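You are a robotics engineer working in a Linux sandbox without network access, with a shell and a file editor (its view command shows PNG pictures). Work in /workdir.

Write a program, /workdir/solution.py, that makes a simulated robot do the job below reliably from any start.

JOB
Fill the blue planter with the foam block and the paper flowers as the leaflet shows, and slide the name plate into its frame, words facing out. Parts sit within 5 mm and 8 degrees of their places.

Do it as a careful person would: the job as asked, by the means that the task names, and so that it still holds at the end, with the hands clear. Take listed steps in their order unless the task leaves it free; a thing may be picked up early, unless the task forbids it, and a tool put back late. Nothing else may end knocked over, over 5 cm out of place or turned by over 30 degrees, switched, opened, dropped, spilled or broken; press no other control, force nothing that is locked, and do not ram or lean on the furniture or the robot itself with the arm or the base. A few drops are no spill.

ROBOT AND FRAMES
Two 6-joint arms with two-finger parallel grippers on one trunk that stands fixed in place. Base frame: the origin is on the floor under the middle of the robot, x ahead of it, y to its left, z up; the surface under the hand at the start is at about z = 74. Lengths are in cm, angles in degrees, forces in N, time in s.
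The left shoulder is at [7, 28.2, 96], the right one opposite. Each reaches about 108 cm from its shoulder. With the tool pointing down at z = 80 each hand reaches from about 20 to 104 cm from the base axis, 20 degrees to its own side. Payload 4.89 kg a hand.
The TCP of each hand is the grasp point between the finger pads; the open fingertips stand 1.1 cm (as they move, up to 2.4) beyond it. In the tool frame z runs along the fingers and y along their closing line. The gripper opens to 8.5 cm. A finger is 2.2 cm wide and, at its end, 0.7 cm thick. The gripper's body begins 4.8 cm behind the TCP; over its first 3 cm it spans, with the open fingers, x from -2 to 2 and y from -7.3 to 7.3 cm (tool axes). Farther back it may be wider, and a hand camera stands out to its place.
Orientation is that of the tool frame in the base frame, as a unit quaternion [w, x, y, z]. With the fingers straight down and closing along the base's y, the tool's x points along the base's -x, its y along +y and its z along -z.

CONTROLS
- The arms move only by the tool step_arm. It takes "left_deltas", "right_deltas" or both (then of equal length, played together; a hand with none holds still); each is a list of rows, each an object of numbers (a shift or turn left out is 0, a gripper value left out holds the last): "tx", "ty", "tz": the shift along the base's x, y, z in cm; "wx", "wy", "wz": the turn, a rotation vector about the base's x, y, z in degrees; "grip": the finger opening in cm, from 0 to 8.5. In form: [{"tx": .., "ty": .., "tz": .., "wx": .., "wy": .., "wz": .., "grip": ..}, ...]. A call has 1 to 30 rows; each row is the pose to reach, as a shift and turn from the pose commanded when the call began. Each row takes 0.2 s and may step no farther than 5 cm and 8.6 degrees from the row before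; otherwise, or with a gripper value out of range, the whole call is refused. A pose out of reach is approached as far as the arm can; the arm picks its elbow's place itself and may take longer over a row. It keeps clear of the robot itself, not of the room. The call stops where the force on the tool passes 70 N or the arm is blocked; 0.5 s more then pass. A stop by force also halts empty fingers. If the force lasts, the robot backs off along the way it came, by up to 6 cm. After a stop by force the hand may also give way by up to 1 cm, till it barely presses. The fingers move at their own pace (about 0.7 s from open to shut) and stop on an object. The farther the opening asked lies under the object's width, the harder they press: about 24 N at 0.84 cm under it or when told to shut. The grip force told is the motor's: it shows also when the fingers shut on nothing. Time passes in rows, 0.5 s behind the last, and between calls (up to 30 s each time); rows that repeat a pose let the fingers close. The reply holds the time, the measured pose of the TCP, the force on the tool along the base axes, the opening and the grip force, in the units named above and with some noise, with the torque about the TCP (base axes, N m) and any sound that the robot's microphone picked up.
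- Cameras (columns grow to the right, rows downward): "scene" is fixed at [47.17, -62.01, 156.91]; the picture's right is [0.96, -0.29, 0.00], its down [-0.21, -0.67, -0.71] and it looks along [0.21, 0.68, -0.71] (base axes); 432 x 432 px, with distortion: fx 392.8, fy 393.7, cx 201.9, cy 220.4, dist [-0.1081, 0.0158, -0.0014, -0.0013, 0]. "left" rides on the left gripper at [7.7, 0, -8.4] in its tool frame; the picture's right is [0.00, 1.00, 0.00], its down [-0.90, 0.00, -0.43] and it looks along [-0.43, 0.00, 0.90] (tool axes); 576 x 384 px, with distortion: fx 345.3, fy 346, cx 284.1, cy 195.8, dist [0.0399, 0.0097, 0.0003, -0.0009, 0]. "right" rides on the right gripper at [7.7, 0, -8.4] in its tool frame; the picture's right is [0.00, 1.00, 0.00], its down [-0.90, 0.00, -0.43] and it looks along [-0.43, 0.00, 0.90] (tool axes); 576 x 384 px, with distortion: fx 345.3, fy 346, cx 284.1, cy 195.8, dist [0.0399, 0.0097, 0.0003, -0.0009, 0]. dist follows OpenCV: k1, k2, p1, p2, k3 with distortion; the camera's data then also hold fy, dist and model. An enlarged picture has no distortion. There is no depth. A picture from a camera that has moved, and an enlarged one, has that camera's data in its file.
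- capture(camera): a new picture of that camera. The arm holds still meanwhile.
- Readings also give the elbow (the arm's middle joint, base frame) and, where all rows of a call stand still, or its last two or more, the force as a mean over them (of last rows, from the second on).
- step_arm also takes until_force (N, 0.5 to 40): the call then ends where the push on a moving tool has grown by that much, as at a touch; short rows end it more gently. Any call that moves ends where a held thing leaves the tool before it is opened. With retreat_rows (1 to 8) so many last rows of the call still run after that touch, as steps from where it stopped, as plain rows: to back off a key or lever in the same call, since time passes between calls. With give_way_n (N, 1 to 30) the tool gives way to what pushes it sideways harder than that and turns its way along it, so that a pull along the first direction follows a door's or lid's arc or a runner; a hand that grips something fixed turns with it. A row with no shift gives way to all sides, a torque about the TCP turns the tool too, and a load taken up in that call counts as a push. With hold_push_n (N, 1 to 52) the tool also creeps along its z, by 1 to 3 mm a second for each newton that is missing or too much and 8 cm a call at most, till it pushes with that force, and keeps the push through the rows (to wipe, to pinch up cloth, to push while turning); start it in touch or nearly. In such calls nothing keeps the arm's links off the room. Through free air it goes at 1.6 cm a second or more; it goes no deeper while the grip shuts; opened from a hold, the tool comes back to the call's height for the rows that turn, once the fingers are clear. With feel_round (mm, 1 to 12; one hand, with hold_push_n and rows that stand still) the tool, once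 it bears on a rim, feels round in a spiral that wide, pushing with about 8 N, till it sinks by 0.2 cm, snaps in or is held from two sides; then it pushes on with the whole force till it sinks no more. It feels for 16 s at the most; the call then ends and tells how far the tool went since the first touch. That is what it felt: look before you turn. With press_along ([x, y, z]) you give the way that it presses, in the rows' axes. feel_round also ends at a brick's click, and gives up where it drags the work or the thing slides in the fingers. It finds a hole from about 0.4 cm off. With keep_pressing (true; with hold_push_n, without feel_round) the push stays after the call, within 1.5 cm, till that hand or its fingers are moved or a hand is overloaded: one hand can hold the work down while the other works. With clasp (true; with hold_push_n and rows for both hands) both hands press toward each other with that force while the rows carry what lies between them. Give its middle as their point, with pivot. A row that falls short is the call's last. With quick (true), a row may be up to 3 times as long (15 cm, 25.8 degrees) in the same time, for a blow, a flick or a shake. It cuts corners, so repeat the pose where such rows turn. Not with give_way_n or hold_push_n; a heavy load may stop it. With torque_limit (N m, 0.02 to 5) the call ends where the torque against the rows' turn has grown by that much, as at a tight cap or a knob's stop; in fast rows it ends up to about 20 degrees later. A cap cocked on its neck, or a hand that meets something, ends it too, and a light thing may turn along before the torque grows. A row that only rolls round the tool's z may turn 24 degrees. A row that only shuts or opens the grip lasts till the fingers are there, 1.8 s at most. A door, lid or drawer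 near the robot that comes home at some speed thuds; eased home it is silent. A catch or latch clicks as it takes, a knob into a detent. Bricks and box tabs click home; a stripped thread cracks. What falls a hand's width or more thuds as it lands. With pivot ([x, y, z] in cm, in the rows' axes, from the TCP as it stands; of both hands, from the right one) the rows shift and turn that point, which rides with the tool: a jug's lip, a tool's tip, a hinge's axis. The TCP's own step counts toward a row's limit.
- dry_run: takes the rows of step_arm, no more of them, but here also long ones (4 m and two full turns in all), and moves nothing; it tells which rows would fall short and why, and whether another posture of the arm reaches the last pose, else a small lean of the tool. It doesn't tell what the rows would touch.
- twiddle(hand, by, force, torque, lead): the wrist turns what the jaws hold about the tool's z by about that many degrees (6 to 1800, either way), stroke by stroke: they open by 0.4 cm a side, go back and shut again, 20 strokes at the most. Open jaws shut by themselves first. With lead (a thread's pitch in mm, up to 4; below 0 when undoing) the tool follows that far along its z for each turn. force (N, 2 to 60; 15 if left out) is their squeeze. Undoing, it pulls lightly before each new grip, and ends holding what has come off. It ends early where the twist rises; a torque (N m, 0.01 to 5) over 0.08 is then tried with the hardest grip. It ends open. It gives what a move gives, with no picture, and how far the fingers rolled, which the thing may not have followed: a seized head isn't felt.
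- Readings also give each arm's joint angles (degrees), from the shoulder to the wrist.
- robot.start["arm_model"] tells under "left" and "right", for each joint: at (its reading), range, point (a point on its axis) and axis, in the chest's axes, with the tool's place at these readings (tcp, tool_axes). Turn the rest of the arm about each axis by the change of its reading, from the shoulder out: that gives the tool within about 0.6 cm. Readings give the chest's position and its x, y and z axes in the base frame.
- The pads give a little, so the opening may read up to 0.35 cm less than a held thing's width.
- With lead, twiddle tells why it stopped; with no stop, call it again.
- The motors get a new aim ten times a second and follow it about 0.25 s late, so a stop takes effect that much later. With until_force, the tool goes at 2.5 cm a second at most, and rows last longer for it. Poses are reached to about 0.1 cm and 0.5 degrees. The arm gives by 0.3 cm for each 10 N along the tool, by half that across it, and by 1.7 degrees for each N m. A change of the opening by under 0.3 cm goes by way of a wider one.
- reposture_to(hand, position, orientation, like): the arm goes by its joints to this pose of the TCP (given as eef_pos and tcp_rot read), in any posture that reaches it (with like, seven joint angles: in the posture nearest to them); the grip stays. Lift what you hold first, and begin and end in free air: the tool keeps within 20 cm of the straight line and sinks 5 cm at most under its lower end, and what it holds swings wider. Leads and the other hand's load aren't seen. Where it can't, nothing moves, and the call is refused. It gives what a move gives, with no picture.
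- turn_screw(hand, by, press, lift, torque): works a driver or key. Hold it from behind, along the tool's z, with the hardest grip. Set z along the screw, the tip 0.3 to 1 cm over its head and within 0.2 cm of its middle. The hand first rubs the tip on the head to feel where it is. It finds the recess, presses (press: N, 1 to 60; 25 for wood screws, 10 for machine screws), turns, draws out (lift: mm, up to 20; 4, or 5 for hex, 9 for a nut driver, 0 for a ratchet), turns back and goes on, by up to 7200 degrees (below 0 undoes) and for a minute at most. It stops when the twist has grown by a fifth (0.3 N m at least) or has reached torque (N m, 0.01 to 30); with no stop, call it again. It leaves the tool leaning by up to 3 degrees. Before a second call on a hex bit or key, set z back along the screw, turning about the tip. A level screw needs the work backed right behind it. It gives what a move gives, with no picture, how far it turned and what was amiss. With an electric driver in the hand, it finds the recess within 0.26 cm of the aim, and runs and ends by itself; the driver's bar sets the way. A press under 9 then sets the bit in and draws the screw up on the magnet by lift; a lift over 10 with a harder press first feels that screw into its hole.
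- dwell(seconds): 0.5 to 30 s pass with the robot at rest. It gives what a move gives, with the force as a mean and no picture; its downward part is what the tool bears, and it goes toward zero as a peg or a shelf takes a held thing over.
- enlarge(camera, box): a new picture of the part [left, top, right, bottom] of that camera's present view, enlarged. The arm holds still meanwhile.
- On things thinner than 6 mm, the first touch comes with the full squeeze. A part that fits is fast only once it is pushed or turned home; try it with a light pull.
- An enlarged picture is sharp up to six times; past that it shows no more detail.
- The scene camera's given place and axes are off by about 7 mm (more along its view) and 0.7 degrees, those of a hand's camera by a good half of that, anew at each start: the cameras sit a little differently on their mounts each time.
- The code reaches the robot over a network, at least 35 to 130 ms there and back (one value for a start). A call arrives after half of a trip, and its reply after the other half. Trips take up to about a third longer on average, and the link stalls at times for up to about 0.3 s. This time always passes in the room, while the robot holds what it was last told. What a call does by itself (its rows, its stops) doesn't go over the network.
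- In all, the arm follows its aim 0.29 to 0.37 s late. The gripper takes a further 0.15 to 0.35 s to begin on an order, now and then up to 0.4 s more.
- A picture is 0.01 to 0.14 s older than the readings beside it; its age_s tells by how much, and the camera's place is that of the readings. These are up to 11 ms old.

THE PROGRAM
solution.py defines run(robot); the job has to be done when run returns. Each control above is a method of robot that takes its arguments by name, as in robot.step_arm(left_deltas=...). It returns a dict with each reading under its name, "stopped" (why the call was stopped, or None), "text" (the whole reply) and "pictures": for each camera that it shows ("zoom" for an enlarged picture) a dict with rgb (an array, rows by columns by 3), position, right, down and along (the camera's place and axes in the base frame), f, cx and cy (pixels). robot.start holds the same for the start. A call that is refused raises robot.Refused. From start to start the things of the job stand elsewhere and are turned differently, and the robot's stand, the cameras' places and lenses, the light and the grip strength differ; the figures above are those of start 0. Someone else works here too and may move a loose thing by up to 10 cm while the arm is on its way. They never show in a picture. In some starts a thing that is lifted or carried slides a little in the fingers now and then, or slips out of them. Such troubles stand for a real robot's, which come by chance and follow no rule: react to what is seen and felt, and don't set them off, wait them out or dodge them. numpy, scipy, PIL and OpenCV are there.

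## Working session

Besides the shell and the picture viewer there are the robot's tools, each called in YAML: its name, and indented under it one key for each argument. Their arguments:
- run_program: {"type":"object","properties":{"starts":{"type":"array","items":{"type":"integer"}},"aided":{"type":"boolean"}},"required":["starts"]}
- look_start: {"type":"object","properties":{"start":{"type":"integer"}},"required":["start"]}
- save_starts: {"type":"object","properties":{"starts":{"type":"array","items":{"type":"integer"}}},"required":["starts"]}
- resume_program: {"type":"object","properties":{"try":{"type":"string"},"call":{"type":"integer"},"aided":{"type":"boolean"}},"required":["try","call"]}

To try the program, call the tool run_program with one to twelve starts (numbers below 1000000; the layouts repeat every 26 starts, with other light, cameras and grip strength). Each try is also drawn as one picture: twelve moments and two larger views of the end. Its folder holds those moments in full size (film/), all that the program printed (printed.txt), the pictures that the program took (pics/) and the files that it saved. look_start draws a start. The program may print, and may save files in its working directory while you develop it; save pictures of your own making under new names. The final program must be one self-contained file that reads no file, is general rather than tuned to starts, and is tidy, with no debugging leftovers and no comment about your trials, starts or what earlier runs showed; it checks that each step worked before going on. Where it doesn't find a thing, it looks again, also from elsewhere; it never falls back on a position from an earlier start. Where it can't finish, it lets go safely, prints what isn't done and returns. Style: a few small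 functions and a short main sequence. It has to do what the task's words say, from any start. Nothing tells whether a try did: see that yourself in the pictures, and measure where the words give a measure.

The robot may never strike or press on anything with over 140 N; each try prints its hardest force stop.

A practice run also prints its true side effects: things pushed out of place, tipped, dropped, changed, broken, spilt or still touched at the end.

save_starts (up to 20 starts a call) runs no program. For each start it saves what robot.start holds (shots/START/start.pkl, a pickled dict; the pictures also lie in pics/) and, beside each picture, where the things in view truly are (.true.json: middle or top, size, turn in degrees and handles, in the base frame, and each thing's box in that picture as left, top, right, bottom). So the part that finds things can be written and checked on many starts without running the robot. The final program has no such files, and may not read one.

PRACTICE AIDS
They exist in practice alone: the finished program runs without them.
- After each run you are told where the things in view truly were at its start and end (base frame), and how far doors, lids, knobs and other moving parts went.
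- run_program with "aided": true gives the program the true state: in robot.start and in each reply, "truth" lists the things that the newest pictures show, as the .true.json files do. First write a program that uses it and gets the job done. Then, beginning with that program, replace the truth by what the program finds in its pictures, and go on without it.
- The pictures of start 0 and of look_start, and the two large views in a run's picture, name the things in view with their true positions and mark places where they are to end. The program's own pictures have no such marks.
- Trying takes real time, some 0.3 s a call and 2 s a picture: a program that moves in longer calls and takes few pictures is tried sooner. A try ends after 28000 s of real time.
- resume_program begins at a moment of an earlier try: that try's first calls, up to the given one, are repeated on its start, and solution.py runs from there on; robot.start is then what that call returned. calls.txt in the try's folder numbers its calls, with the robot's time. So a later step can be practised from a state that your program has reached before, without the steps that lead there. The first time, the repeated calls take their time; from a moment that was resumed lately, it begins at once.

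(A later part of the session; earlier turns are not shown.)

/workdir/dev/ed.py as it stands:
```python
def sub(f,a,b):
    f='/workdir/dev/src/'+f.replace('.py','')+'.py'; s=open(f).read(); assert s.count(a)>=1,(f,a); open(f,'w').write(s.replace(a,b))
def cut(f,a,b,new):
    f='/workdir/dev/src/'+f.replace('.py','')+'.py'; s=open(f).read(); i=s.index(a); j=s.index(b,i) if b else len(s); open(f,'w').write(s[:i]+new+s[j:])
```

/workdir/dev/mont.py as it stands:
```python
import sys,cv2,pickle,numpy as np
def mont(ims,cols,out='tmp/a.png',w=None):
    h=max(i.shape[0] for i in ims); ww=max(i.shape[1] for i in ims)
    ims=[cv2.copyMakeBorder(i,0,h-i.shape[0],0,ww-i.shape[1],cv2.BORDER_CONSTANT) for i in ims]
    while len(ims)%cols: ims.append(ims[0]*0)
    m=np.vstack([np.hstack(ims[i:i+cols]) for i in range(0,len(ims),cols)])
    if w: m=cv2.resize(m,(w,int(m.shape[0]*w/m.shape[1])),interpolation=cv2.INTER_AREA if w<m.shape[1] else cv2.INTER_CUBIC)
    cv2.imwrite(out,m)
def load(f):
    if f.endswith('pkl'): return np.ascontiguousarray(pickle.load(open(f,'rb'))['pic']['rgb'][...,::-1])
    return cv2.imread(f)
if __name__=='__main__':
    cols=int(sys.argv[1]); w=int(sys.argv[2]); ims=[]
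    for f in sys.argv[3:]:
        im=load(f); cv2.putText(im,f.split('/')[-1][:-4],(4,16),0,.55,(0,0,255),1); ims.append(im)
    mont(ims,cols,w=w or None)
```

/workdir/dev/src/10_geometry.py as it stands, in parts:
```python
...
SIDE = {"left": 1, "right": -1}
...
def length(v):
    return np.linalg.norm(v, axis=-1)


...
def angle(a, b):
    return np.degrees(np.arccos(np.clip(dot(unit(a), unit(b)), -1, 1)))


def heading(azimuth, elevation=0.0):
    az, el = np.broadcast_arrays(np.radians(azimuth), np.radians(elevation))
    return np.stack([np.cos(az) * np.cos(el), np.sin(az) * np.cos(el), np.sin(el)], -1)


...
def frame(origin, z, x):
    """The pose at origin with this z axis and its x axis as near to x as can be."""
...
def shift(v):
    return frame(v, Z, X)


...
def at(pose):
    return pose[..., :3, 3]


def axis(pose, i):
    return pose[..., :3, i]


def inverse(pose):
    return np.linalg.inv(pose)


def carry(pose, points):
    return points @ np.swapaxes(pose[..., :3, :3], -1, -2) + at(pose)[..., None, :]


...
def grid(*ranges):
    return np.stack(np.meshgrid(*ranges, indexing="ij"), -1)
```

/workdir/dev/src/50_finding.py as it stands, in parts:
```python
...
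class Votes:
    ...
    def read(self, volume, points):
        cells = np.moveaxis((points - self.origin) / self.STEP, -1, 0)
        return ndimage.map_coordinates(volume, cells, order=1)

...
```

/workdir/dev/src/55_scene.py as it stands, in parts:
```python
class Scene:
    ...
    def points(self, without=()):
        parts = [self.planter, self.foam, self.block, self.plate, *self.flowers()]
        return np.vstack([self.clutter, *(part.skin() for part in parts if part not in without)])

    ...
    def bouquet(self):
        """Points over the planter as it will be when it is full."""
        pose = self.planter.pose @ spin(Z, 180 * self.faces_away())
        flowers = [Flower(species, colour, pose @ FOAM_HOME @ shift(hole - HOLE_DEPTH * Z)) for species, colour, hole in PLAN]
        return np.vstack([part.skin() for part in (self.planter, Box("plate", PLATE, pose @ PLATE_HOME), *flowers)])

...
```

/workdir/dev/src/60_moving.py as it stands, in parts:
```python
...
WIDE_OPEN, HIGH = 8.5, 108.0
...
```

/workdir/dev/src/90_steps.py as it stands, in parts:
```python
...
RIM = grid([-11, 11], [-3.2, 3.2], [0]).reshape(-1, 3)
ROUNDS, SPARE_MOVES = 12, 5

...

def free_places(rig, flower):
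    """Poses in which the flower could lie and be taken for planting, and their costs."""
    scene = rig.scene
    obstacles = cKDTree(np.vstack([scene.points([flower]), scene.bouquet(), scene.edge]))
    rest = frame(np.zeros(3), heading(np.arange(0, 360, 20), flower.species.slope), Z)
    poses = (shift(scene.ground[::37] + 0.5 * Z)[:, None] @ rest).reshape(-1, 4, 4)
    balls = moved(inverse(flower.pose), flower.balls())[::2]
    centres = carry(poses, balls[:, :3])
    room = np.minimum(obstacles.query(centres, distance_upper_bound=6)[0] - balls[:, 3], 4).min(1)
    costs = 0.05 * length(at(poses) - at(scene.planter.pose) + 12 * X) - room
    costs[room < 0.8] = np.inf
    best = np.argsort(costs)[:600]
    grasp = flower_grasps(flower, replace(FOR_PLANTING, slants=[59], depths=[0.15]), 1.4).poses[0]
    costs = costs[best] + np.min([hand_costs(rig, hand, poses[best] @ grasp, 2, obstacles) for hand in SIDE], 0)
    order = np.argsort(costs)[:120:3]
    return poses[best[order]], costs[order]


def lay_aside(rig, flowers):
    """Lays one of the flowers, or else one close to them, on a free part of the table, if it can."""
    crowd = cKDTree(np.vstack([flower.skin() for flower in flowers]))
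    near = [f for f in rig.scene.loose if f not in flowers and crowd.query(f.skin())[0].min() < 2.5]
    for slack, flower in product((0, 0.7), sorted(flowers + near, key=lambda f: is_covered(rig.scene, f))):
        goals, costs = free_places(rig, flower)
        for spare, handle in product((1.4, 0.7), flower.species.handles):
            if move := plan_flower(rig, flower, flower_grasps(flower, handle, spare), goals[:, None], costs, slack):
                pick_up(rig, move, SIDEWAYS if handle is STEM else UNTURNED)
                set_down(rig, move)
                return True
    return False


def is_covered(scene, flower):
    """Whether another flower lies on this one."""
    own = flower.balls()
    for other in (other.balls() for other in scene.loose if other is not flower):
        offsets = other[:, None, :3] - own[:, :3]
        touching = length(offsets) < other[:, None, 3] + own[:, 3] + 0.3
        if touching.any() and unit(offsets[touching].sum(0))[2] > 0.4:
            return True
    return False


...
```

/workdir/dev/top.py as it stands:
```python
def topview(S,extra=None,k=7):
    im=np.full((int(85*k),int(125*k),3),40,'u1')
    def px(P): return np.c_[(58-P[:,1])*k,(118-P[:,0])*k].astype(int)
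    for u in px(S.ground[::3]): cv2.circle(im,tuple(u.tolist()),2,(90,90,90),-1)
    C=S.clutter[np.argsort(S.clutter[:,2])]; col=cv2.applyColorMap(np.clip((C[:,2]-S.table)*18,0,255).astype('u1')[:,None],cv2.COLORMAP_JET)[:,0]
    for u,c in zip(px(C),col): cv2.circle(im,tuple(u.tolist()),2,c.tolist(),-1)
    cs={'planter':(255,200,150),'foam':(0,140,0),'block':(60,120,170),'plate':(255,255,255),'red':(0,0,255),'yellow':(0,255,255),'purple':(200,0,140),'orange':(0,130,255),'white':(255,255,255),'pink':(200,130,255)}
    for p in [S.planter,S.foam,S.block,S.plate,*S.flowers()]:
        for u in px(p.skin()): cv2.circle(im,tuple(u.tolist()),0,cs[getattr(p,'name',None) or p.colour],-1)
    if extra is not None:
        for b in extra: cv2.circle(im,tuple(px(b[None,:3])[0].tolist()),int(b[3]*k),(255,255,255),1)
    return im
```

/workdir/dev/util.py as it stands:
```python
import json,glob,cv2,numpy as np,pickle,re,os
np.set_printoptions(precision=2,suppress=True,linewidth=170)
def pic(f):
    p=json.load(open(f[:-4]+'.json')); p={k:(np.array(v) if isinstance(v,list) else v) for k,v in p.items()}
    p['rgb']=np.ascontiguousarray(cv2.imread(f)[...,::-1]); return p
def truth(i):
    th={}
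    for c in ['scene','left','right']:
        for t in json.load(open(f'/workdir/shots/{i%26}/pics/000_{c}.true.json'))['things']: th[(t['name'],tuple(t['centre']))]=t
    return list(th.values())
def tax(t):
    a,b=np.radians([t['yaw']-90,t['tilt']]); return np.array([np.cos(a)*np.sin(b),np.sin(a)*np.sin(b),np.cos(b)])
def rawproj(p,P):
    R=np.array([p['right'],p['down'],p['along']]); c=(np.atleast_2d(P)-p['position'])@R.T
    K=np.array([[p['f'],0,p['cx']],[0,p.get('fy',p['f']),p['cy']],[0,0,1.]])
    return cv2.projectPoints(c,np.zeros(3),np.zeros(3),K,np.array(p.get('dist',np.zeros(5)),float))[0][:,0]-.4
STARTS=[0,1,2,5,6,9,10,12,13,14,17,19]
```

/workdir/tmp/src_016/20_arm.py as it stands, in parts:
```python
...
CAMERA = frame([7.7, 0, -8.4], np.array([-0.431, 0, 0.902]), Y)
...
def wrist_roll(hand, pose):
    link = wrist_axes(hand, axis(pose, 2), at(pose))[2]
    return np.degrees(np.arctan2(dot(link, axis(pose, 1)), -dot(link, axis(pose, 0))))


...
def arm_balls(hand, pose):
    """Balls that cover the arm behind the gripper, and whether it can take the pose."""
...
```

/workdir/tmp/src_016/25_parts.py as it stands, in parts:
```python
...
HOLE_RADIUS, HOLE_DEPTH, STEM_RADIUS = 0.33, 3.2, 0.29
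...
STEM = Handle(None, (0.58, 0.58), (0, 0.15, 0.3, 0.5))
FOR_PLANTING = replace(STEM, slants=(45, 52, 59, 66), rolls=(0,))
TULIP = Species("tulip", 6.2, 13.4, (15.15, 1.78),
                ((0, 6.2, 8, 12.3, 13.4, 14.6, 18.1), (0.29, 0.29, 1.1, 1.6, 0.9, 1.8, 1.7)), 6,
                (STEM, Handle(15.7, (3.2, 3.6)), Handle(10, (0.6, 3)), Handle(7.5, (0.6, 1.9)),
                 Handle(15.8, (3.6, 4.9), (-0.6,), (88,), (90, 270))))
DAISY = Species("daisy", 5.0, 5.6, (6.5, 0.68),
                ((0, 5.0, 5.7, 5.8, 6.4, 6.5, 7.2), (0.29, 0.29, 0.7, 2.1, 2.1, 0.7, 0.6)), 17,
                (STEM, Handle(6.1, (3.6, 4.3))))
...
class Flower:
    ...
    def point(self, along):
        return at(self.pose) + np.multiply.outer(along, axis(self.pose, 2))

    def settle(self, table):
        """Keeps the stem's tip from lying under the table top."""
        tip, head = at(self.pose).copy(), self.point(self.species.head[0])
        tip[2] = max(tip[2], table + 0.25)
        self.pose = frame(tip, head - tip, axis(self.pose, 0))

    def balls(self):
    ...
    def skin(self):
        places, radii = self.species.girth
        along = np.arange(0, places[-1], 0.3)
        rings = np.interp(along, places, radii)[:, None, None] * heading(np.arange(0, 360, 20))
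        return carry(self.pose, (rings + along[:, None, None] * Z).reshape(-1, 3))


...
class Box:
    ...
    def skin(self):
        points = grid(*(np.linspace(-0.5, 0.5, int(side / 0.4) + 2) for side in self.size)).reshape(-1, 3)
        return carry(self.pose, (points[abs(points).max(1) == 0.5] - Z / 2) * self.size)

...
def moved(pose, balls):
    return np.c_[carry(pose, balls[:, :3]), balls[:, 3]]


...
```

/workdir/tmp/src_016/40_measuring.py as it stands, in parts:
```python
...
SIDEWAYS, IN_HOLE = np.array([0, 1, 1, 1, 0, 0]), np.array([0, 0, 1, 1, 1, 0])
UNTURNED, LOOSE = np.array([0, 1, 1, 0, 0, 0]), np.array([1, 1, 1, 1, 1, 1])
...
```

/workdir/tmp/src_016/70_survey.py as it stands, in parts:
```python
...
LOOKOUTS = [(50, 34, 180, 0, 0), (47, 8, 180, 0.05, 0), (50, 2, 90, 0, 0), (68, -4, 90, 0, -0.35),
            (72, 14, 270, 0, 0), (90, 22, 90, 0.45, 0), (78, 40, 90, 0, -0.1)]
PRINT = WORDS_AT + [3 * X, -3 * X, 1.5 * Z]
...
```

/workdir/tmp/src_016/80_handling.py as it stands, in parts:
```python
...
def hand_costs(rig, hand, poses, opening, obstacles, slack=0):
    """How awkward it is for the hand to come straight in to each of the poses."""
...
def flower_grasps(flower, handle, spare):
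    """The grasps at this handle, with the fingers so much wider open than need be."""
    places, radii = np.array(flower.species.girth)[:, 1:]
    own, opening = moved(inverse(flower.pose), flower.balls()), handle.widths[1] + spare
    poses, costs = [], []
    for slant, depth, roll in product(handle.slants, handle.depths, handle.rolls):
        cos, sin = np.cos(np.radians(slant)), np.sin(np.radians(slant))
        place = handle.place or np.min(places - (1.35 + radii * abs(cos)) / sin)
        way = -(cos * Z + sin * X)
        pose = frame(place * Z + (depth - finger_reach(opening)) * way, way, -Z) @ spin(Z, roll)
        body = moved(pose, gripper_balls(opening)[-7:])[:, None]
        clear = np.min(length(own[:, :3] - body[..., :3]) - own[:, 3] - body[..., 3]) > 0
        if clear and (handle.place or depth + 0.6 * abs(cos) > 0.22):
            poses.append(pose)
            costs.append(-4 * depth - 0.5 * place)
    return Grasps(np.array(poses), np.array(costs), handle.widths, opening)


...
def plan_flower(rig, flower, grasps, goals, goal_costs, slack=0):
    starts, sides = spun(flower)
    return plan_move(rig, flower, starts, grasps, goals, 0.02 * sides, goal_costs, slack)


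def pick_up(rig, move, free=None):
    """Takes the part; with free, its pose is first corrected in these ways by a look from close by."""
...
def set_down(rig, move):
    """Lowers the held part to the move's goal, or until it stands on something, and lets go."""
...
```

```bash
cd /workdir; cat dev/off.py dev/stub.py dev/stubs.sh dev/rec.py dev/build.sh tmp/cache.py dev/daisies.py; cat tmp/b2.py; ls tmp/*.pkl
```

```text
import sys,glob; sys.path.insert(0,'/workdir/dev')
for f in sorted(glob.glob('/workdir/dev/src/*.py')): exec(compile(open(f).read(),f,'exec'))
from util import *
from mont import mont
import time
def load(run,cams=None,files=None):
    cams=cams or {h:Camera() for h in SIDE}; P=[]
    for f in files or sorted(glob.glob(f'{run}/pics/*.png')):
        h=f[:-4].split('_')[-1]
        if h not in SIDE or '/000_' in f: continue
        d=pic(f); T=frame(d['position'],d['along'],d['right'])@inverse(CAMERA); b=gripper_balls(8.5); b[:,:3]=carry(T,b[:,:3])
        p=Picture(d,cams[h],b); p.hand=h; p.name=f; P.append(p)
    for h in SIDE:
        if cams[h].gains is None: cams[h].balance([p for p in P if p.hand==h])
    return P,cams
PAL=np.array([(0,0,0),(90,90,90),(255,255,170),(255,255,255),(40,90,140),(0,170,0),(255,120,0),(200,130,255),(0,0,255),(0,130,255),(0,255,255),(200,0,140)],'u1')
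def note(*a): print(*a)
def recorded(run):
    C=pickle.load(open(run+'/calls.pkl','rb')); files=[f for f in sorted(glob.glob(run+'/pics/*.png'),key=lambda f:int(f.split('/')[-1].split('_')[0])) if '/000_' not in f]; it=iter(files)
    for n,k,r in C:
        for p in r['pictures'].values(): p['file']=next(it)
    return C
def rgb(p):
    if 'rgb' not in p: p['rgb']=np.ascontiguousarray(cv2.imread(p['file'])[...,::-1])
    return p
class End(Exception): pass
class Replay:
    Refused=ValueError
    def __init__(s,run,stop=None): s.start=pickle.load(open(run+'/start.pkl','rb')); s.C=recorded(run); s.n=0; s.stop=stop or len(s.C)
    def __getattr__(s,name):
        def call(**k):
            if s.n>=s.stop: raise End()
            n,k0,r=s.C[s.n]; s.n+=1
            if n!=name: raise End(f'diverged at {s.n}')
            for p in r['pictures'].values(): rgb(p)
            if 'left_eef_pos' in r: s.last=r
            return r
        return call
def replay(run,stop=None):
    """runs the try's own program on its recorded replies; gives its globals and the frames where it ended"""
    import traceback
    src=open(run+'/solution.py').read(); src=src[:src.index('import pickle, time\nLOG')]; G={'note':lambda *a:0,'pickle':type('P',(),{'dump':staticmethod(lambda *a:0)}),'open':lambda *a:0,'__name__':'__main__'}
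    exec(compile(src,'sol','exec'),G)
    try: G['run'](Replay(run,stop)); return G,{}
    except Exception as e:
        fr={f.f_code.co_name:f.f_locals for f,_ in traceback.walk_tb(e.__traceback__)}; print('ended:',repr(e),list(fr)); return G,fr
def pictures(run,cams,a=0,b=None):
    st=pickle.load(open(run+'/start.pkl','rb')); P=[]
    for i,(n,k,r) in enumerate(recorded(run),1):
        if 'left_eef_pos' in r: st=r
        if r['pictures'] and i>=a and (b is None or i<=b):
            h=k['camera']; A=Arms(type('R',(),{'start':st})); p=Picture(rgb(list(r['pictures'].values())[0]),cams[h],A.balls(h)[:len(gripper_balls(0))]); p.hand=h; p.n=i; P.append(p)
    return P
def surveyed(run):
    cams={h:Camera() for h in SIDE}; n=12 if int(run.split('/')[-1][:3])<16 else 14; P=pictures(run,cams,0,80)[:n+6]
    for h in SIDE: cams[h].balance([p for p in P[:n] if p.hand==h])
    foam=find_foam(Votes(P[:n],74.),P,5.2); foam,cn,rms=calibrate(list(cams.values()),P,foam)
    return cams,P,Scene(P,at(foam)[2]-5.2)

DEBUG=True
def old_surveyed(st):
    P,cams=load(f'runs/008_start{st}')
    foam=find_foam(Votes(P,74.),P,5.2); foam,cn,rms=calibrate(list(cams.values()),P,foam)
    print('foam z',at(foam)[2],rms); return cams,P,Scene(P,at(foam)[2]-5.2)
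def judge(S,T):
    out=[]
    for t in T:
        if 'crepe' in t['name']:
            c=np.array(t['centre']); sp=TULIP if 'tulip' in t['name'] else DAISY
            fs=[f for f in S.flowers() if f.species is sp and f.colour==t['name'].split()[0]]
            if not fs: out.append(t['name']+' MISSING'); continue
            d=min(length(f.point(9 if sp is TULIP else 3.65)-c) for f in fs); out.append(f"{t['name'][0]}{sp.name[0]} {d:.2f}")
    return out
def measures(run,stop=None):
    """replays a try and keeps the arguments of its measure calls"""
    src=open(run+'/solution.py').read(); src=src[:src.index('import pickle, time\nLOG')]
    import types,copy; M=types.ModuleType('sol'); sys.modules['sol']=M; G=M.__dict__; G.update(note=lambda *a:0,print=lambda *a:0)
    exec(compile(src,'sol','exec'),G); R=Replay(run,stop); out=[]; m=G['measure']
    def spy(part,pictures,free,*a,**k):
        e=dict(n=R.n,name=str(part),pose=part.pose.copy(),pictures=list(pictures),free=free,part=copy.copy(part),tool={h:G['Arms'].pose(type('A',(),{'reading':R.last}),h) for h in SIDE}); r=m(part,pictures,free,*a,**k); e.update(ok=r,after=part.pose.copy()); out.append(e); return r
    G['measure']=spy
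    try: G['run'](R)
    except End as e: print('ended',R.n,e)
    return out
def state(run,stop):
    """replays a try with its own program up to a call; gives its module's globals and the rig"""
    import types,traceback; src=open(run+'/solution.py').read(); src=src[:src.index('import pickle, time\nLOG')]
    M=types.ModuleType('sol'); sys.modules['sol']=M; G=M.__dict__; G.update(note=lambda *a:0,print=lambda *a:0)
    exec(compile(src,'sol','exec'),G); R=Replay(run,stop)
    try: G['run'](R)
    except End as e:
        fr={f.f_code.co_name:f.f_locals for f,_ in traceback.walk_tb(e.__traceback__)}; return G,fr['run']['rig'],fr
def port(S):
    """a scene of another module as one of this module"""
    T=Scene.__new__(Scene); T.__dict__.update(S.__dict__)
    fl=lambda f:Flower(TULIP if f.species.name=='tulip' else DAISY,f.colour,f.pose)
    for k in ('planter','foam','block','plate'): b=getattr(S,k); setattr(T,k,Box(b.name,b.size,b.pose))
    T.loose=[fl(f) for f in S.loose]; T.planted={i:fl(f) for i,f in S.planted.items()}; return T
exec(open('/workdir/dev/off.py').read())
import sys,traceback
class Stub:
    Refused=ValueError
    rig=None
    def __init__(s):
        s.carried=[]
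        s.T={h:parking(h) for h in SIDE}; s.g={h:8.5 for h in SIDE}; s.n=0; s.rows=0; s.width=0; s.start=s.read()
    def read(s):
        r={'stopped':None}
        for h in SIDE:
            r[h+'_eef_pos']=at(s.T[h]).copy(); r[h+'_tcp_rot']=np.roll(Rotation.from_matrix(s.T[h][:3,:3]).as_quat(),1); r[h+'_finger_gap']=s.g[h]; r[h+'_wrist_force']=[0,0,0]
        return r
    def step_arm(s,**k):
        s.n+=1
        for h in SIDE:
            rows=k.get(h+'_deltas')
            if not rows: continue
            assert len(rows)<=30; s.rows+=len(rows)
            prev=T0=s.T[h]
            for r in rows:
                v=np.array([r.get(q,0.) for q in ROW_KEYS]); T=turn(v[3:])@T0; T[:3,3]=at(T0)+v[:3]
                d,w=difference(prev,T); assert length(d)<=5 and length(w)<=8.6,(d,w); prev=T
                if 'grip' in r: s.g[h]=r['grip'] or s.width
            s.T[h]=prev
            if s.rig and h in s.rig.held:
                rel=inverse(T0)@s.rig.held[h].pose; c=carry(inverse(s.rig.held[h].pose),s.rig.held[h].balls()[:,:3]).mean(0)[None]; G=s.rig.scene.ground
                for r in rows:
                    v=np.array([r.get(q,0.) for q in ROW_KEYS]); T=turn(v[3:])@T0; T[:3,3]=at(T0)+v[:3]; p=carry(T@rel,c)[0]
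                    s.carried.append((min(p[0]-G[:,0].min(),G[:,1].max()-p[1])+1.5,p[2]-74))
        return s.read()
def scene_of(a):
    f=f'/workdir/tmp/scene_{a}.pkl'
    if os.path.exists(f): return pickle.load(open(f,'rb'))
    st=int(a.strip('n')); S=(surveyed(glob.glob(f'runs/*_start{st}')[0] if 0 else f'runs/011_start{st}') if a[0]=='n' else old_surveyed(st))[2]
    dz=74-S.table
    for p in [S.planter,S.foam,S.block,S.plate,*S.loose]: p.pose=shift(dz*Z)@p.pose
    S.clutter=S.clutter+dz*Z; S.ground=S.ground+dz*Z; S.edge=S.edge+dz*Z; S.table=74.
    pickle.dump(S,open(f,'wb')); return S

Rig.picture=lambda *a:None
_pick=pick_up
def pick_up(rig,move,*a): rig.robot.width=move.widths[1]; return _pick(rig,move,*a)
def note(*a):
    if a[0] in ('pick',): print('  ',*a[1:4],a[5],'s',round((a[7]+2.3*a[8])[2],1))
if __name__=='__main__':
  for a in sys.argv[1:]:
    t0=time.time(); R=Stub(); rig=Rig(R); rig.scene=scene_of(a); rig.table=74.
    for f in rig.scene.loose: f.species=TULIP if f.species.name=='tulip' else DAISY; f.settle(74.)
    print('==',a); R.rig=rig; Scene.stands_in=lambda *a:True; measure=lambda *a:True
    try: work(rig); print('undone',undone(rig.scene))
    except Trouble as e: print('TROUBLE',e,[f.name for f in traceback.extract_tb(e.__traceback__)])
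    print('calls',R.n,'rows',R.rows,'cpu',round(time.time()-t0),'carried',len(R.carried),'off',sum(e<0 for e,z in R.carried),'near edge',sum(e<4 for e,z in R.carried),'high',sum(z>25 for e,z in R.carried))
cd /workdir; (timeout 550 python3 dev/stub.py $1 > tmp/o1.txt 2>&1 & timeout 550 python3 dev/stub.py $2 > tmp/o2.txt 2>&1; wait); cat tmp/o1.txt tmp/o2.txt | grep -v "foam z" | awk '/^==/{printf "%s ",$2; next} /^   [a-z]/{printf "%s%s/%s/%s ", substr($1,1,2),substr($2,1,1),substr($3,1,1),$NF; next}/^calls/{print; next}{printf "%s ",$0}' | cut -c1-300
import pickle, time
LOG = []
def note(*a):
    with np.printoptions(precision=2, suppress=True, linewidth=200):
        LOG.append(f"[{STATE['n']}] " + " ".join(str(x) for x in a))
    open("log.txt", "w").write("\n".join(LOG) + "\n")
STATE = {"n": 0, "t0": time.time()}
class Recorder:
    def __init__(self, robot):
        self.robot, self.start, self.Refused, self.calls = robot, robot.start, robot.Refused, []
        pickle.dump(robot.start, open("start.pkl", "wb"))
    def __getattr__(self, name):
        def call(**k):
            if STATE["n"] >= 1000: raise SystemError("dev budget used up")
            r = getattr(self.robot, name)(**k)
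            STATE["n"] += 1
            c = dict(r); c["pictures"] = {n: {a: b for a, b in p.items() if a != "rgb"} for n, p in r.get("pictures", {}).items()}
            self.calls.append((name, k, c))
            extra = [l for l in r["text"].split("\n") if not l.startswith(("left_", "right_", "chest", "time")) and "joints allow" not in l]
            if name == "step_arm" and (r["stopped"] or extra): note("  robot:", r["stopped"], str(extra)[:300])
            return r
        return call
_run = run
def run(robot):
    STATE["t0"] = time.time(); rec = Recorder(robot); t = time.process_time()
    try:
        _run(rec)
    finally:
        note("cpu", round(time.process_time() - t), "robot time", rec.calls[-1][2].get("time"))
        pickle.dump(rec.calls, open("calls.pkl", "wb"))
#!/bin/bash
cd /workdir; python3 - "$@" <<'P'
import glob,sys
parts=[open(f).read().strip('\n') for f in sorted(glob.glob('dev/src/*.py'))+sys.argv[2:]]
open(sys.argv[1],'w').write('\n\n\n'.join(parts)+'\n')
P
exec(open('/workdir/dev/off.py').read()); exec(open('/workdir/dev/top.py').read())
note=lambda *a:0
from multiprocessing import Pool
def f(a):
    run=glob.glob(f'runs/01[1345]_start{a}')[-1]
    if os.path.exists(run+'/calls.pkl'): S=surveyed(run)[2]
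    else:
        files=sorted(glob.glob(run+'/pics/*.png'),key=lambda f:int(f.split('/')[-1].split('_')[0])); files=[f for f in files if '/000_' not in f]
        P,cams=load(run,files=files[:18]); foam=find_foam(Votes(P[:12],74.),P,5.2); foam,cn,rms=calibrate(list(cams.values()),P,foam); S=Scene(P,at(foam)[2]-5.2)
    dz=74-S.table
    for p in [S.planter,S.foam,S.block,S.plate,*S.loose]: p.pose=shift(dz*Z)@p.pose
    S.clutter=S.clutter+dz*Z; S.ground=S.ground+dz*Z; S.edge=S.edge+dz*Z; S.table=74.
    pickle.dump(S,open(f'tmp/scene_{a}.pkl','wb'))
    im=topview(S); cv2.putText(im,a+f' n={len(S.loose)}',(10,580),0,1.2,(255,255,255),2); return im
with Pool(2) as p: ims=p.map(f,sys.argv[1:],1)
mont(ims,4,w=1800)
exec(open('/workdir/dev/off.py').read())
import re,json
from multiprocessing import Pool
def note(*a): pass
_conf=confirmed; ALL=[]
def ring(d,pictures):
    r = carry(d.pose, 1.4 * heading(np.arange(0, 360, 10)) + 6.1 * Z); L=np.array([p.label_at(r) for p in pictures]); n=max(np.count_nonzero(L),1)
    return [round(np.isin(L,[LABEL[c] for c in cs]).sum()/n,2).item() for cs in (['pink'],['green','yellow'],['blue'],['wood'])]
def confirmed(guesses,pictures):
    guesses=list(guesses); r=_conf(guesses,pictures); ALL.extend((likeness(f,pictures),f,ring(f,pictures)) for f in guesses if f.species is DAISY); return r
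def f(run):
    out=[]; ALL.clear(); cams,P,S=surveyed(run)
    marks=[int(m) for m in re.findall(r'^\[(\d+)\] scene',open(run+'/log.txt').read(),re.M)][:5]
    for k,n in enumerate(marks):
        t=time.process_time()
        try:
          if k:
            ALL.clear(); Q=[q for q in pictures(run,cams,max(n-60,0),n)]; full=[i for i,q in enumerate(Q) if q.rgb.shape[0]==384]; S=Scene(Q[full[-12 if int(run[5:8])<16 else -14]:],S.table,S)
        except Trouble as e: out.append(f'{run[5:]} {n} TROUBLE {e}'); continue
        if len(S.planted)==7: continue
        seen=[]; txt=[]
        for s,d,r in sorted(ALL,key=lambda x:-x[0]):
            if s>0.2 and d.colour and all(length(d.point(3)-e.point(3))>1 for e in seen):
                seen.append(d); txt.append(f"{'*' if d in S.loose else ''}{str(d.colour)[0]}{d.point(3.65).round(0).astype(int).tolist()} {s:.2f}".replace(', ',','))
        out.append(f'{run[5:]} {n} n={len(S.flowers())} pl={len(S.planted)} '+' | '.join(txt))
    return out
with Pool(2) as p:
    for o in p.imap(f,sys.argv[1:]): print('\n'.join(o),flush=True)
exec(open('/workdir/dev/stub.py').read().split("if __name__")[0]); exec(open('/workdir/dev/top.py').read())
np.set_printoptions(precision=1,suppress=True,linewidth=220)
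ims=[]
for a in ('116b','90b'):
    R=Stub(); rig=Rig(R); rig.scene=S=port(scene_of(a)); rig.table=S.table; ims.append(topview(S))
    for f in S.loose:
        if f.species is not TULIP: continue
        index=[c for _,c,_ in PLAN].index(f.colour); print(a,f,at(f.pose),axis(f.pose,2))
        sides=np.arange(-120,121,10); grasps=flower_grasps(f,FOR_PLANTING,0.7)
        lowest = carry(grasps.poses, gripper_balls(grasps.opening)[:13, :3])[..., 2].min(1); lifts = np.maximum(HOLE_DEPTH + 0.5 - lowest, 0.3)
        goals = S.home(index) @ spin(Z, sides)[:, None] @ shift(np.outer(lifts, Z)); ob=rig.obstacles([f])
        for h in SIDE:
            e=hand_costs(rig,h,goals@grasps.poses,grasps.opening,ob); b=hand_costs(rig,h,spun(f)[0][:,None]@grasps.poses,grasps.opening,ob)
            print('  ',h,'end',e.min(0),'sides',sides[np.isfinite(e.min(1))]); print('      begin',b.min(0))
mont(ims,2,w=1800)
tmp/layers.pkl
tmp/m_015_start64.pkl
tmp/m_015_start66.pkl
tmp/m_015_start69.pkl
tmp/m_015_start71.pkl
tmp/m_015_start72.pkl
tmp/m_015_start73.pkl
tmp/m_015_start74.pkl
tmp/m_015_start76.pkl
tmp/m_015_start77.pkl
tmp/m_p016_start100.pkl
tmp/m_p016_start101.pkl
tmp/m_p016_start103.pkl
tmp/m_p016_start80.pkl
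tmp/m_p016_start83.pkl
tmp/m_p016_start88.pkl
tmp/m_p016_start90.pkl
tmp/m_p016_start92.pkl
tmp/plates.pkl
tmp/q75.pkl
tmp/scene_116b.pkl
tmp/scene_15.pkl
tmp/scene_26.pkl
tmp/scene_29.pkl
tmp/scene_32.pkl
tmp/scene_39.pkl
tmp/scene_64.pkl
tmp/scene_66.pkl
tmp/scene_69.pkl
tmp/scene_7.pkl
tmp/scene_71.pkl
tmp/scene_72.pkl
tmp/scene_73.pkl
tmp/scene_74.pkl
tmp/scene_75.pkl
tmp/scene_76.pkl
tmp/scene_77.pkl
tmp/scene_90b.pkl
```

```bash
cd /workdir; sed -i "s/runs\/01\[1345\]_start/runs\/0[12][0-9]_start/" tmp/cache.py; sed -i "s/run=glob.glob(\(.*\))\[-1\]/run=sorted(glob.glob(\1))[-1]/" tmp/cache.py; grep -n glob tmp/cache.py | head -3; python3 - <<'P'
have=[15,26,29,32,39,64,66,69,7,71,72,73,74,75,76,77]
print(sorted(set(h%26 for h in have)))
new=[80,83,88,90,92,100,101,103,105,108,112,113,115,116,119,120,122,127]
print([(n,n%26) for n in new])
P
time timeout 560 python3 tmp/cache.py 80 83 88 90 92 100 101 103 105 108 112 113 115 116 119 120 122 127
```

```text
5:    run=sorted(glob.glob(f'runs/0[12][0-9]_start{a}'))[-1]
8:        files=sorted(glob.glob(run+'/pics/*.png'),key=lambda f:int(f.split('/')[-1].split('_')[0])); files=[f for f in files if '/000_' not in f]
[0, 3, 6, 7, 12, 13, 14, 15, 17, 19, 20, 21, 22, 23, 24, 25]
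[(80, 2), (83, 5), (88, 10), (90, 12), (92, 14), (100, 22), (101, 23), (103, 25), (105, 1), (108, 4), (112, 8), (113, 9), (115, 11), (116, 12), (119, 15), (120, 16), (122, 18), (127, 23)]
real	2m23.056s
user	4m40.624s
sys	0m0.995s
```

View /workdir/tmp/a.png

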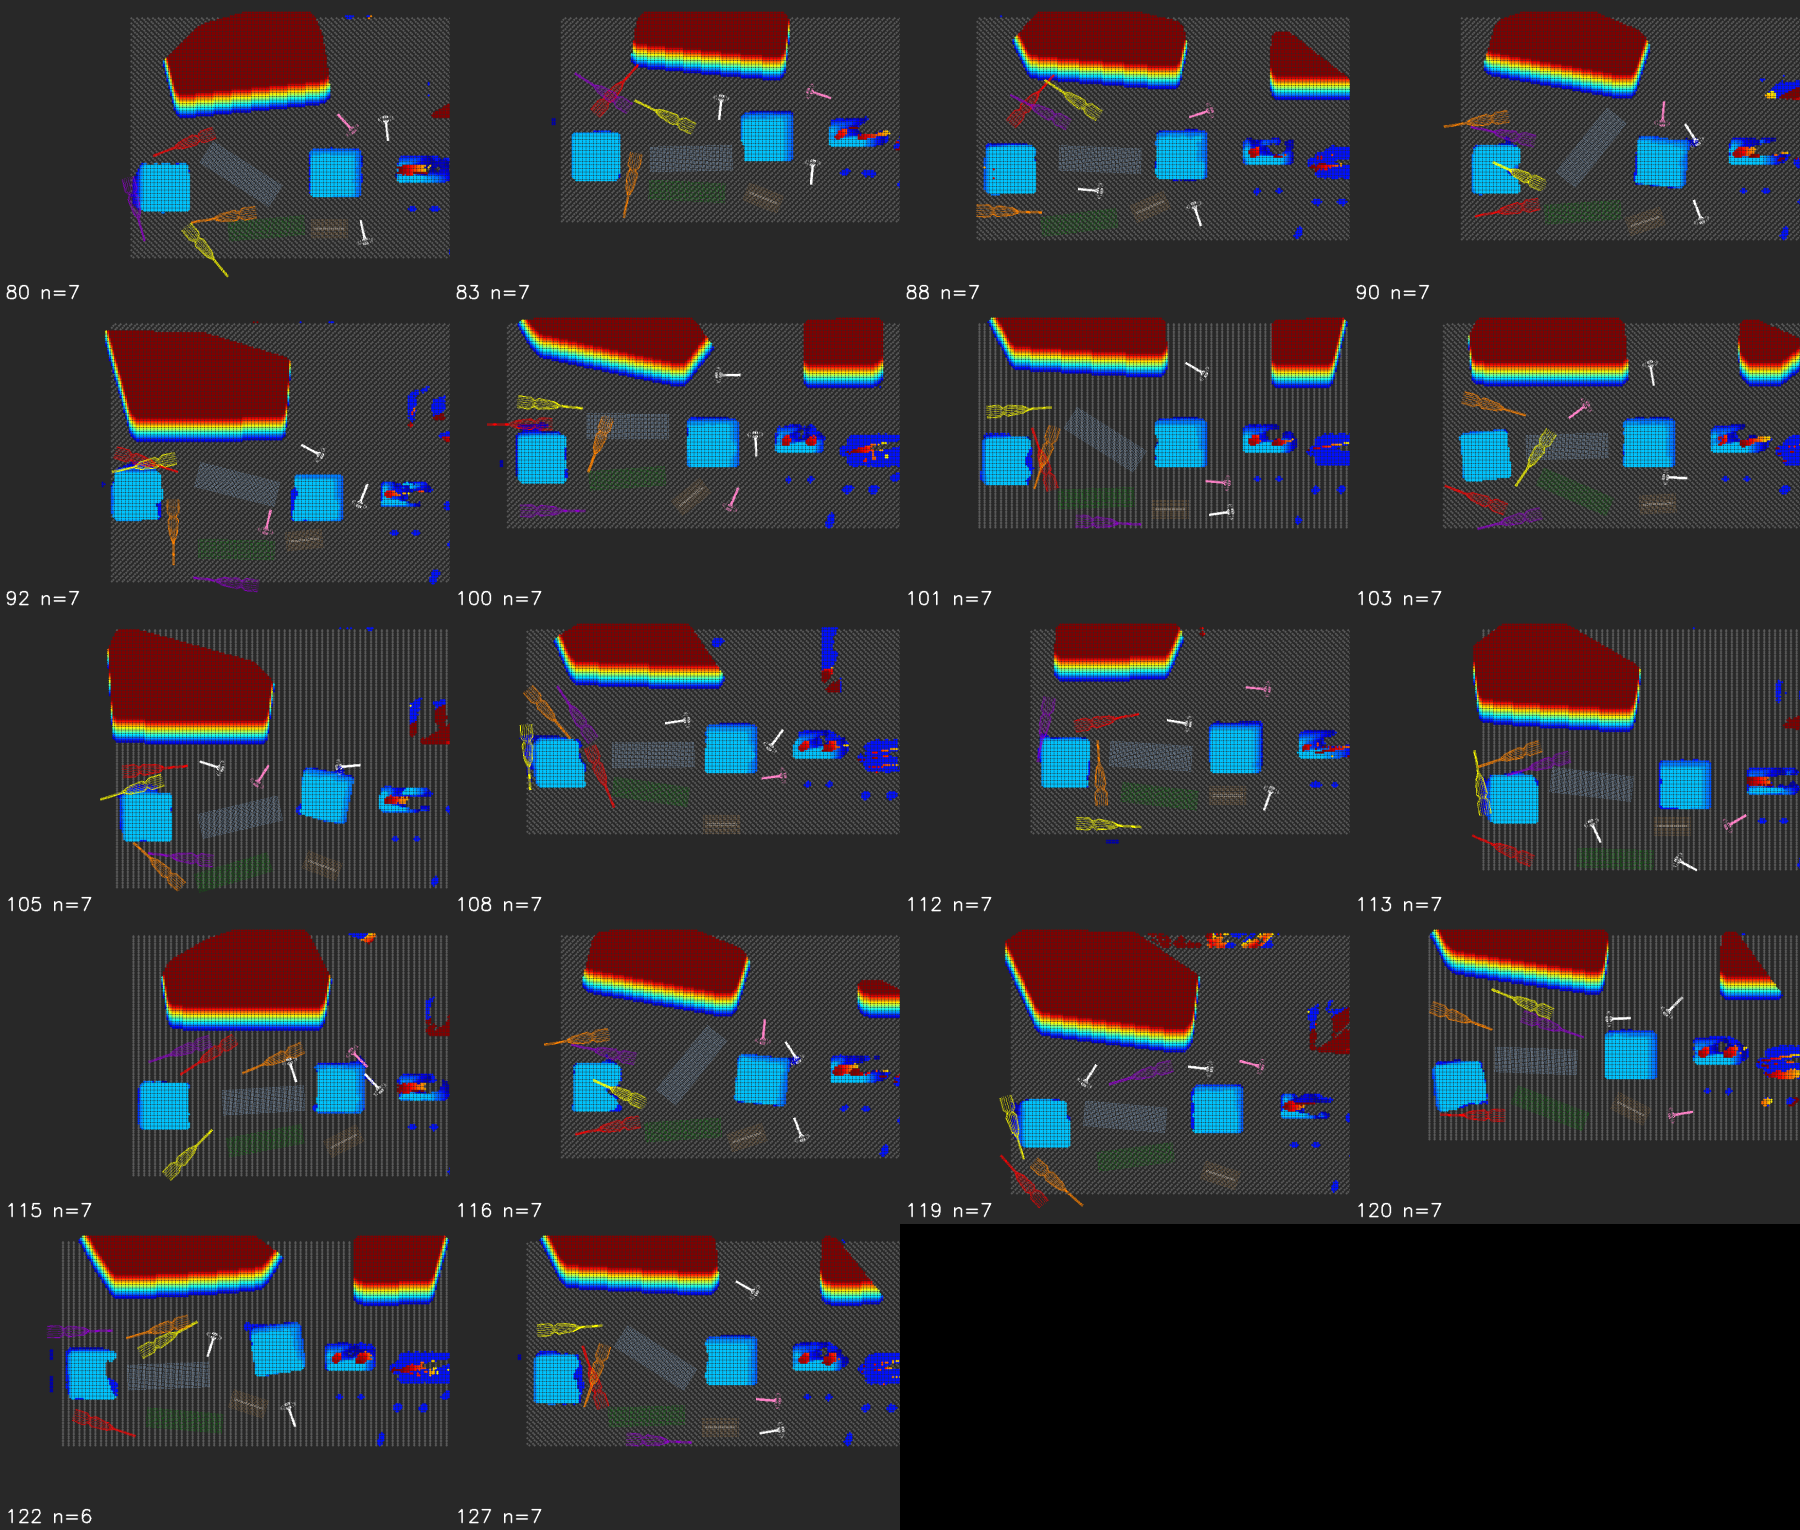

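```bash
cd /workdir; cat > tmp/far.py <<'P'
exec(open('/workdir/dev/off.py').read())
np.set_printoptions(precision=1,suppress=True,linewidth=220)
res=[]
offs=[2.5*heading(140*n)*(n>0) for n in range(12)]
for x,y,cam,lx,ly in product(range(84,104,2),range(4,40,4),range(-90,91,15),(0.2,0.3,0.4,0.5,0.6,0.7),(-0.3,-0.15,0,0.15)):
    ok=True
    for hand in SIDE:
        s=SIDE[hand]
        P=frame(np.array(offs)+[x,s*y-4,HIGH],np.array([lx,s*ly,-1]),heading(s*cam))
        ok&=arm_balls(hand,P)[1].all()
        if not ok: break
    if not ok: continue
    C=P[0]@CAMERA; pts=grid(np.arange(75,100,4),np.arange(-40,10,5),[74.]).reshape(-1,3)
    l=carry(inverse(C),pts); vis=(abs(l[:,:2]/l[:,2:])<[0.8,0.53]).all(1).mean()
    res.append((at(C)[0]+20*vis,vis,(x,y,cam,lx,ly),at(C),axis(C,2),wrist_roll('right',P[0])))
res.sort(key=lambda r:-r[0])
for r in res[:25]: print(*r)
P
python3 tmp/far.py
```

```text
119.94175802413136 1.0 (96, 24, 15, 0.4, -0.3) [ 99.9 -32.9 117.5] [-0.1  0.4 -0.9] -162.97550923442006
119.94175802413136 1.0 (96, 28, 15, 0.4, -0.3) [ 99.9 -36.9 117.5] [-0.1  0.4 -0.9] -165.76622706429515
119.91298728214633 1.0 (96, 36, -15, 0.4, -0.3) [ 99.9 -41.  118.7] [-0.1  0.2 -1. ] 157.84778774296717
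119.80411248088906 1.0 (96, 28, 15, 0.4, -0.15) [ 99.8 -35.6 118.1] [-0.1  0.3 -1. ] -165.674146341225
119.62727299643205 0.9857142857142858 (96, 32, -15, 0.4, -0.3) [ 99.9 -37.  118.7] [-0.1  0.2 -1. ] 160.66417853829628
119.31752232840009 0.9142857142857143 (98, 36, -15, 0.5, -0.3) [101.  -41.  118.9] [ 0.   0.2 -1. ] 159.06868867460827
119.27686360294393 1.0 (96, 32, 30, 0.4, -0.3) [ 99.3 -42.5 116.7] [-0.   0.5 -0.9] -154.41458633885853
119.27686360294393 1.0 (96, 36, 30, 0.4, -0.3) [ 99.3 -46.5 116.7] [-0.   0.5 -0.9] -157.23097713418767
119.06879273578389 1.0 (96, 24, 15, 0.5, -0.3) [ 99.1 -33.1 117.7] [ 0.   0.4 -0.9] -161.1035723087726
119.06879273578389 1.0 (96, 28, 15, 0.5, -0.3) [ 99.1 -37.1 117.7] [ 0.   0.4 -0.9] -163.8569345426642
118.99114931722966 0.9857142857142858 (96, 28, 30, 0.4, -0.3) [ 99.3 -38.5 116.7] [-0.   0.5 -0.9] -151.60422524326336
118.98169472735593 0.9285714285714286 (98, 32, 30, 0.5, -0.3) [100.4 -42.7 116.9] [ 0.1  0.5 -0.9] -152.14993994484303
118.81928591598415 1.0 (94, 32, -15, 0.3, -0.3) [ 98.8 -37.  118.3] [-0.2  0.2 -1. ] 159.3865538121985
118.81928591598415 1.0 (94, 36, -15, 0.3, -0.3) [ 98.8 -41.  118.3] [-0.2  0.2 -1. ] 156.5049197648253
118.69598044164164 0.9142857142857143 (98, 28, 30, 0.5, -0.3) [100.4 -38.7 116.9] [ 0.1  0.5 -0.9] -149.44037803406675
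118.49501453308676 0.9714285714285714 (96, 28, 30, 0.4, -0.15) [ 99.1 -37.4 117.5] [-0.   0.4 -0.9] -150.6400387070408
118.41972074580107 0.9571428571428572 (96, 24, 30, 0.4, -0.3) [ 99.3 -34.5 116.7] [-0.   0.5 -0.9] -148.81350741338824
118.41026615592736 0.9 (98, 36, 30, 0.5, -0.3) [100.4 -46.7 116.9] [ 0.1  0.5 -0.9] -154.87378816356144
118.27578845342755 1.0 (96, 36, 45, 0.4, -0.3) [ 98.3 -47.8 115.9] [ 0.   0.6 -0.8] -143.6025969726744
118.21468720987964 0.9571428571428572 (96, 24, -30, 0.4, -0.3) [ 99.1 -27.  118.9] [-0.   0.1 -1. ] 149.7680258128711
118.21468720987964 0.9571428571428572 (96, 28, -30, 0.4, -0.3) [ 99.1 -31.  118.9] [-0.   0.1 -1. ] 146.977307982996
118.21164987864103 0.8571428571428571 (98, 28, 15, 0.5, -0.3) [101.1 -37.1 117.7] [ 0.   0.4 -0.9] -163.69113887455842
118.20930024737247 0.9571428571428572 (96, 32, 30, 0.4, -0.15) [ 99.1 -41.4 117.5] [-0.   0.4 -0.9] -153.33913880779465
118.1668119418044 1.0 (94, 28, 30, 0.3, -0.3) [ 98.2 -38.4 116.5] [-0.1  0.5 -0.9] -153.67911025192493
118.1668119418044 1.0 (94, 32, 30, 0.3, -0.3) [ 98.2 -42.4 116.5] [-0.1  0.5 -0.9] -156.56424008821446
```

```bash
cd /workdir; cat > tmp/e.py <<'P'
exec(open('/workdir/dev/ed.py').read())
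sub('25_parts.py','''        """Keeps the stem's tip from lying under the table top."""
        tip, head = at(self.pose).copy(), self.point(self.species.head[0])
        tip[2] = max(tip[2], table + 0.25)
        self.pose = frame(tip, head - tip, axis(self.pose, 0))
''','''        """Keeps the stem's tip and the head from lying under the table top."""
        tip, head = at(self.pose).copy(), self.point(self.species.head[0])
        tip[2] = max(tip[2], table + STEM_RADIUS)
        for _ in range(2):
            self.pose = frame(tip, head - tip, axis(self.pose, 0))
            head[2] += max(table - self.skin()[:, 2].min(), 0)
''')
sub('25_parts.py','FOR_PLANTING = replace(STEM, slants=','FOR_PLANTING = replace(STEM, depths=(-0.1, *STEM.depths), slants=')
sub('80_handling.py','abs(cos) > 0.22','abs(cos) > 0.2')
sub('70_survey.py','(90, 22, 90, 0.45, 0), ','(90, 22, 90, 0.45, 0), (94, 28, 35, 0.35, -0.2), ')
cut('90_steps.py','def free_places','def is_covered','''def free_places(rig, flower):
    """Other poses in which the flower could lie, and their costs; best where both hands can take it for planting."""
    scene = rig.scene
    obstacles = cKDTree(np.vstack([scene.points([flower]), scene.bouquet(), scene.edge]))
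    rest = frame(STEM_RADIUS * Z, heading(np.arange(0, 360, 20), flower.species.slope), Z)
    poses = (shift(scene.ground[::37])[:, None] @ rest).reshape(-1, 4, 4)
    balls = moved(inverse(flower.pose), flower.balls())[::2]
    centres = carry(poses, balls[:, :3])
    room = np.minimum(obstacles.query(centres, distance_upper_bound=6)[0] - balls[:, 3], 4).min(1)
    costs = 0.05 * length(at(poses) - at(scene.planter.pose) + 12 * X) - room
    costs[(room < 0.8) | (length(at(poses) - at(flower.pose)) < 3)] = np.inf
    best = np.argsort(costs)[:900]
    grasp = flower_grasps(flower, replace(FOR_PLANTING, slants=[59], depths=[0]), 1.4).poses[0]
    easier, harder = np.sort([hand_costs(rig, hand, poses[best] @ grasp, 2, obstacles) for hand in SIDE], 0)
    costs = costs[best] + easier + np.minimum(harder, 6)
    order = np.argsort(costs)[np.r_[0:90:3, 90:900:30]]
    return poses[best[order]], costs[order]


def lay_aside(rig, flowers):
    """Lays one of the flowers, or else one close to them, on a free part of the table, if it can."""
    crowd = cKDTree(np.vstack([flower.skin() for flower in flowers]))
    near = [f for f in rig.scene.loose if f not in flowers and crowd.query(f.skin())[0].min() < 2.5]
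    for slack, flower in product((0, 0.7), sorted(flowers + near, key=lambda f: is_covered(rig.scene, f))):
        places, costs = free_places(rig, flower)
        goals = shift(DROP * Z) @ places[:, None]
        for spare, handle in product((1.4, 0.7), flower.species.handles):
            if move := plan_flower(rig, flower, flower_grasps(flower, handle, spare), goals, costs, slack):
                pick_up(rig, move, SIDEWAYS if handle is STEM else UNTURNED)
                set_down(rig, move)
                flower.pose = shift(-DROP * Z) @ move.goal
                return True
    return False


''')
sub('90_steps.py','ROUNDS, SPARE_MOVES = 12, 5','ROUNDS, SPARE_MOVES, DROP = 12, 5, 0.2')
P
cat dev/ed.py; python3 tmp/e.py; git -C /workdir status 2>/dev/null | head -3; python3 - <<'P'
exec(open('/workdir/dev/off.py').read())
for sp in (TULIP,DAISY):
    f=Flower(sp,'red',frame([0,0,74.1],heading(0,2),Z)); f.settle(74); print(at(f.pose),90-angle(axis(f.pose,2),Z),f.skin()[:,2].min())
P
```

```text
def sub(f,a,b):
    f='/workdir/dev/src/'+f.replace('.py','')+'.py'; s=open(f).read(); assert s.count(a)>=1,(f,a); open(f,'w').write(s.replace(a,b))
def cut(f,a,b,new):
    f='/workdir/dev/src/'+f.replace('.py','')+'.py'; s=open(f).read(); i=s.index(a); j=s.index(b,i) if b else len(s); open(f,'w').write(s[:i]+new+s[j:])
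[ 0.    0.   74.29] 5.720182107286803 73.923911190169
[ 0.    0.   74.29] 15.592253856581166 73.88001989520201
```

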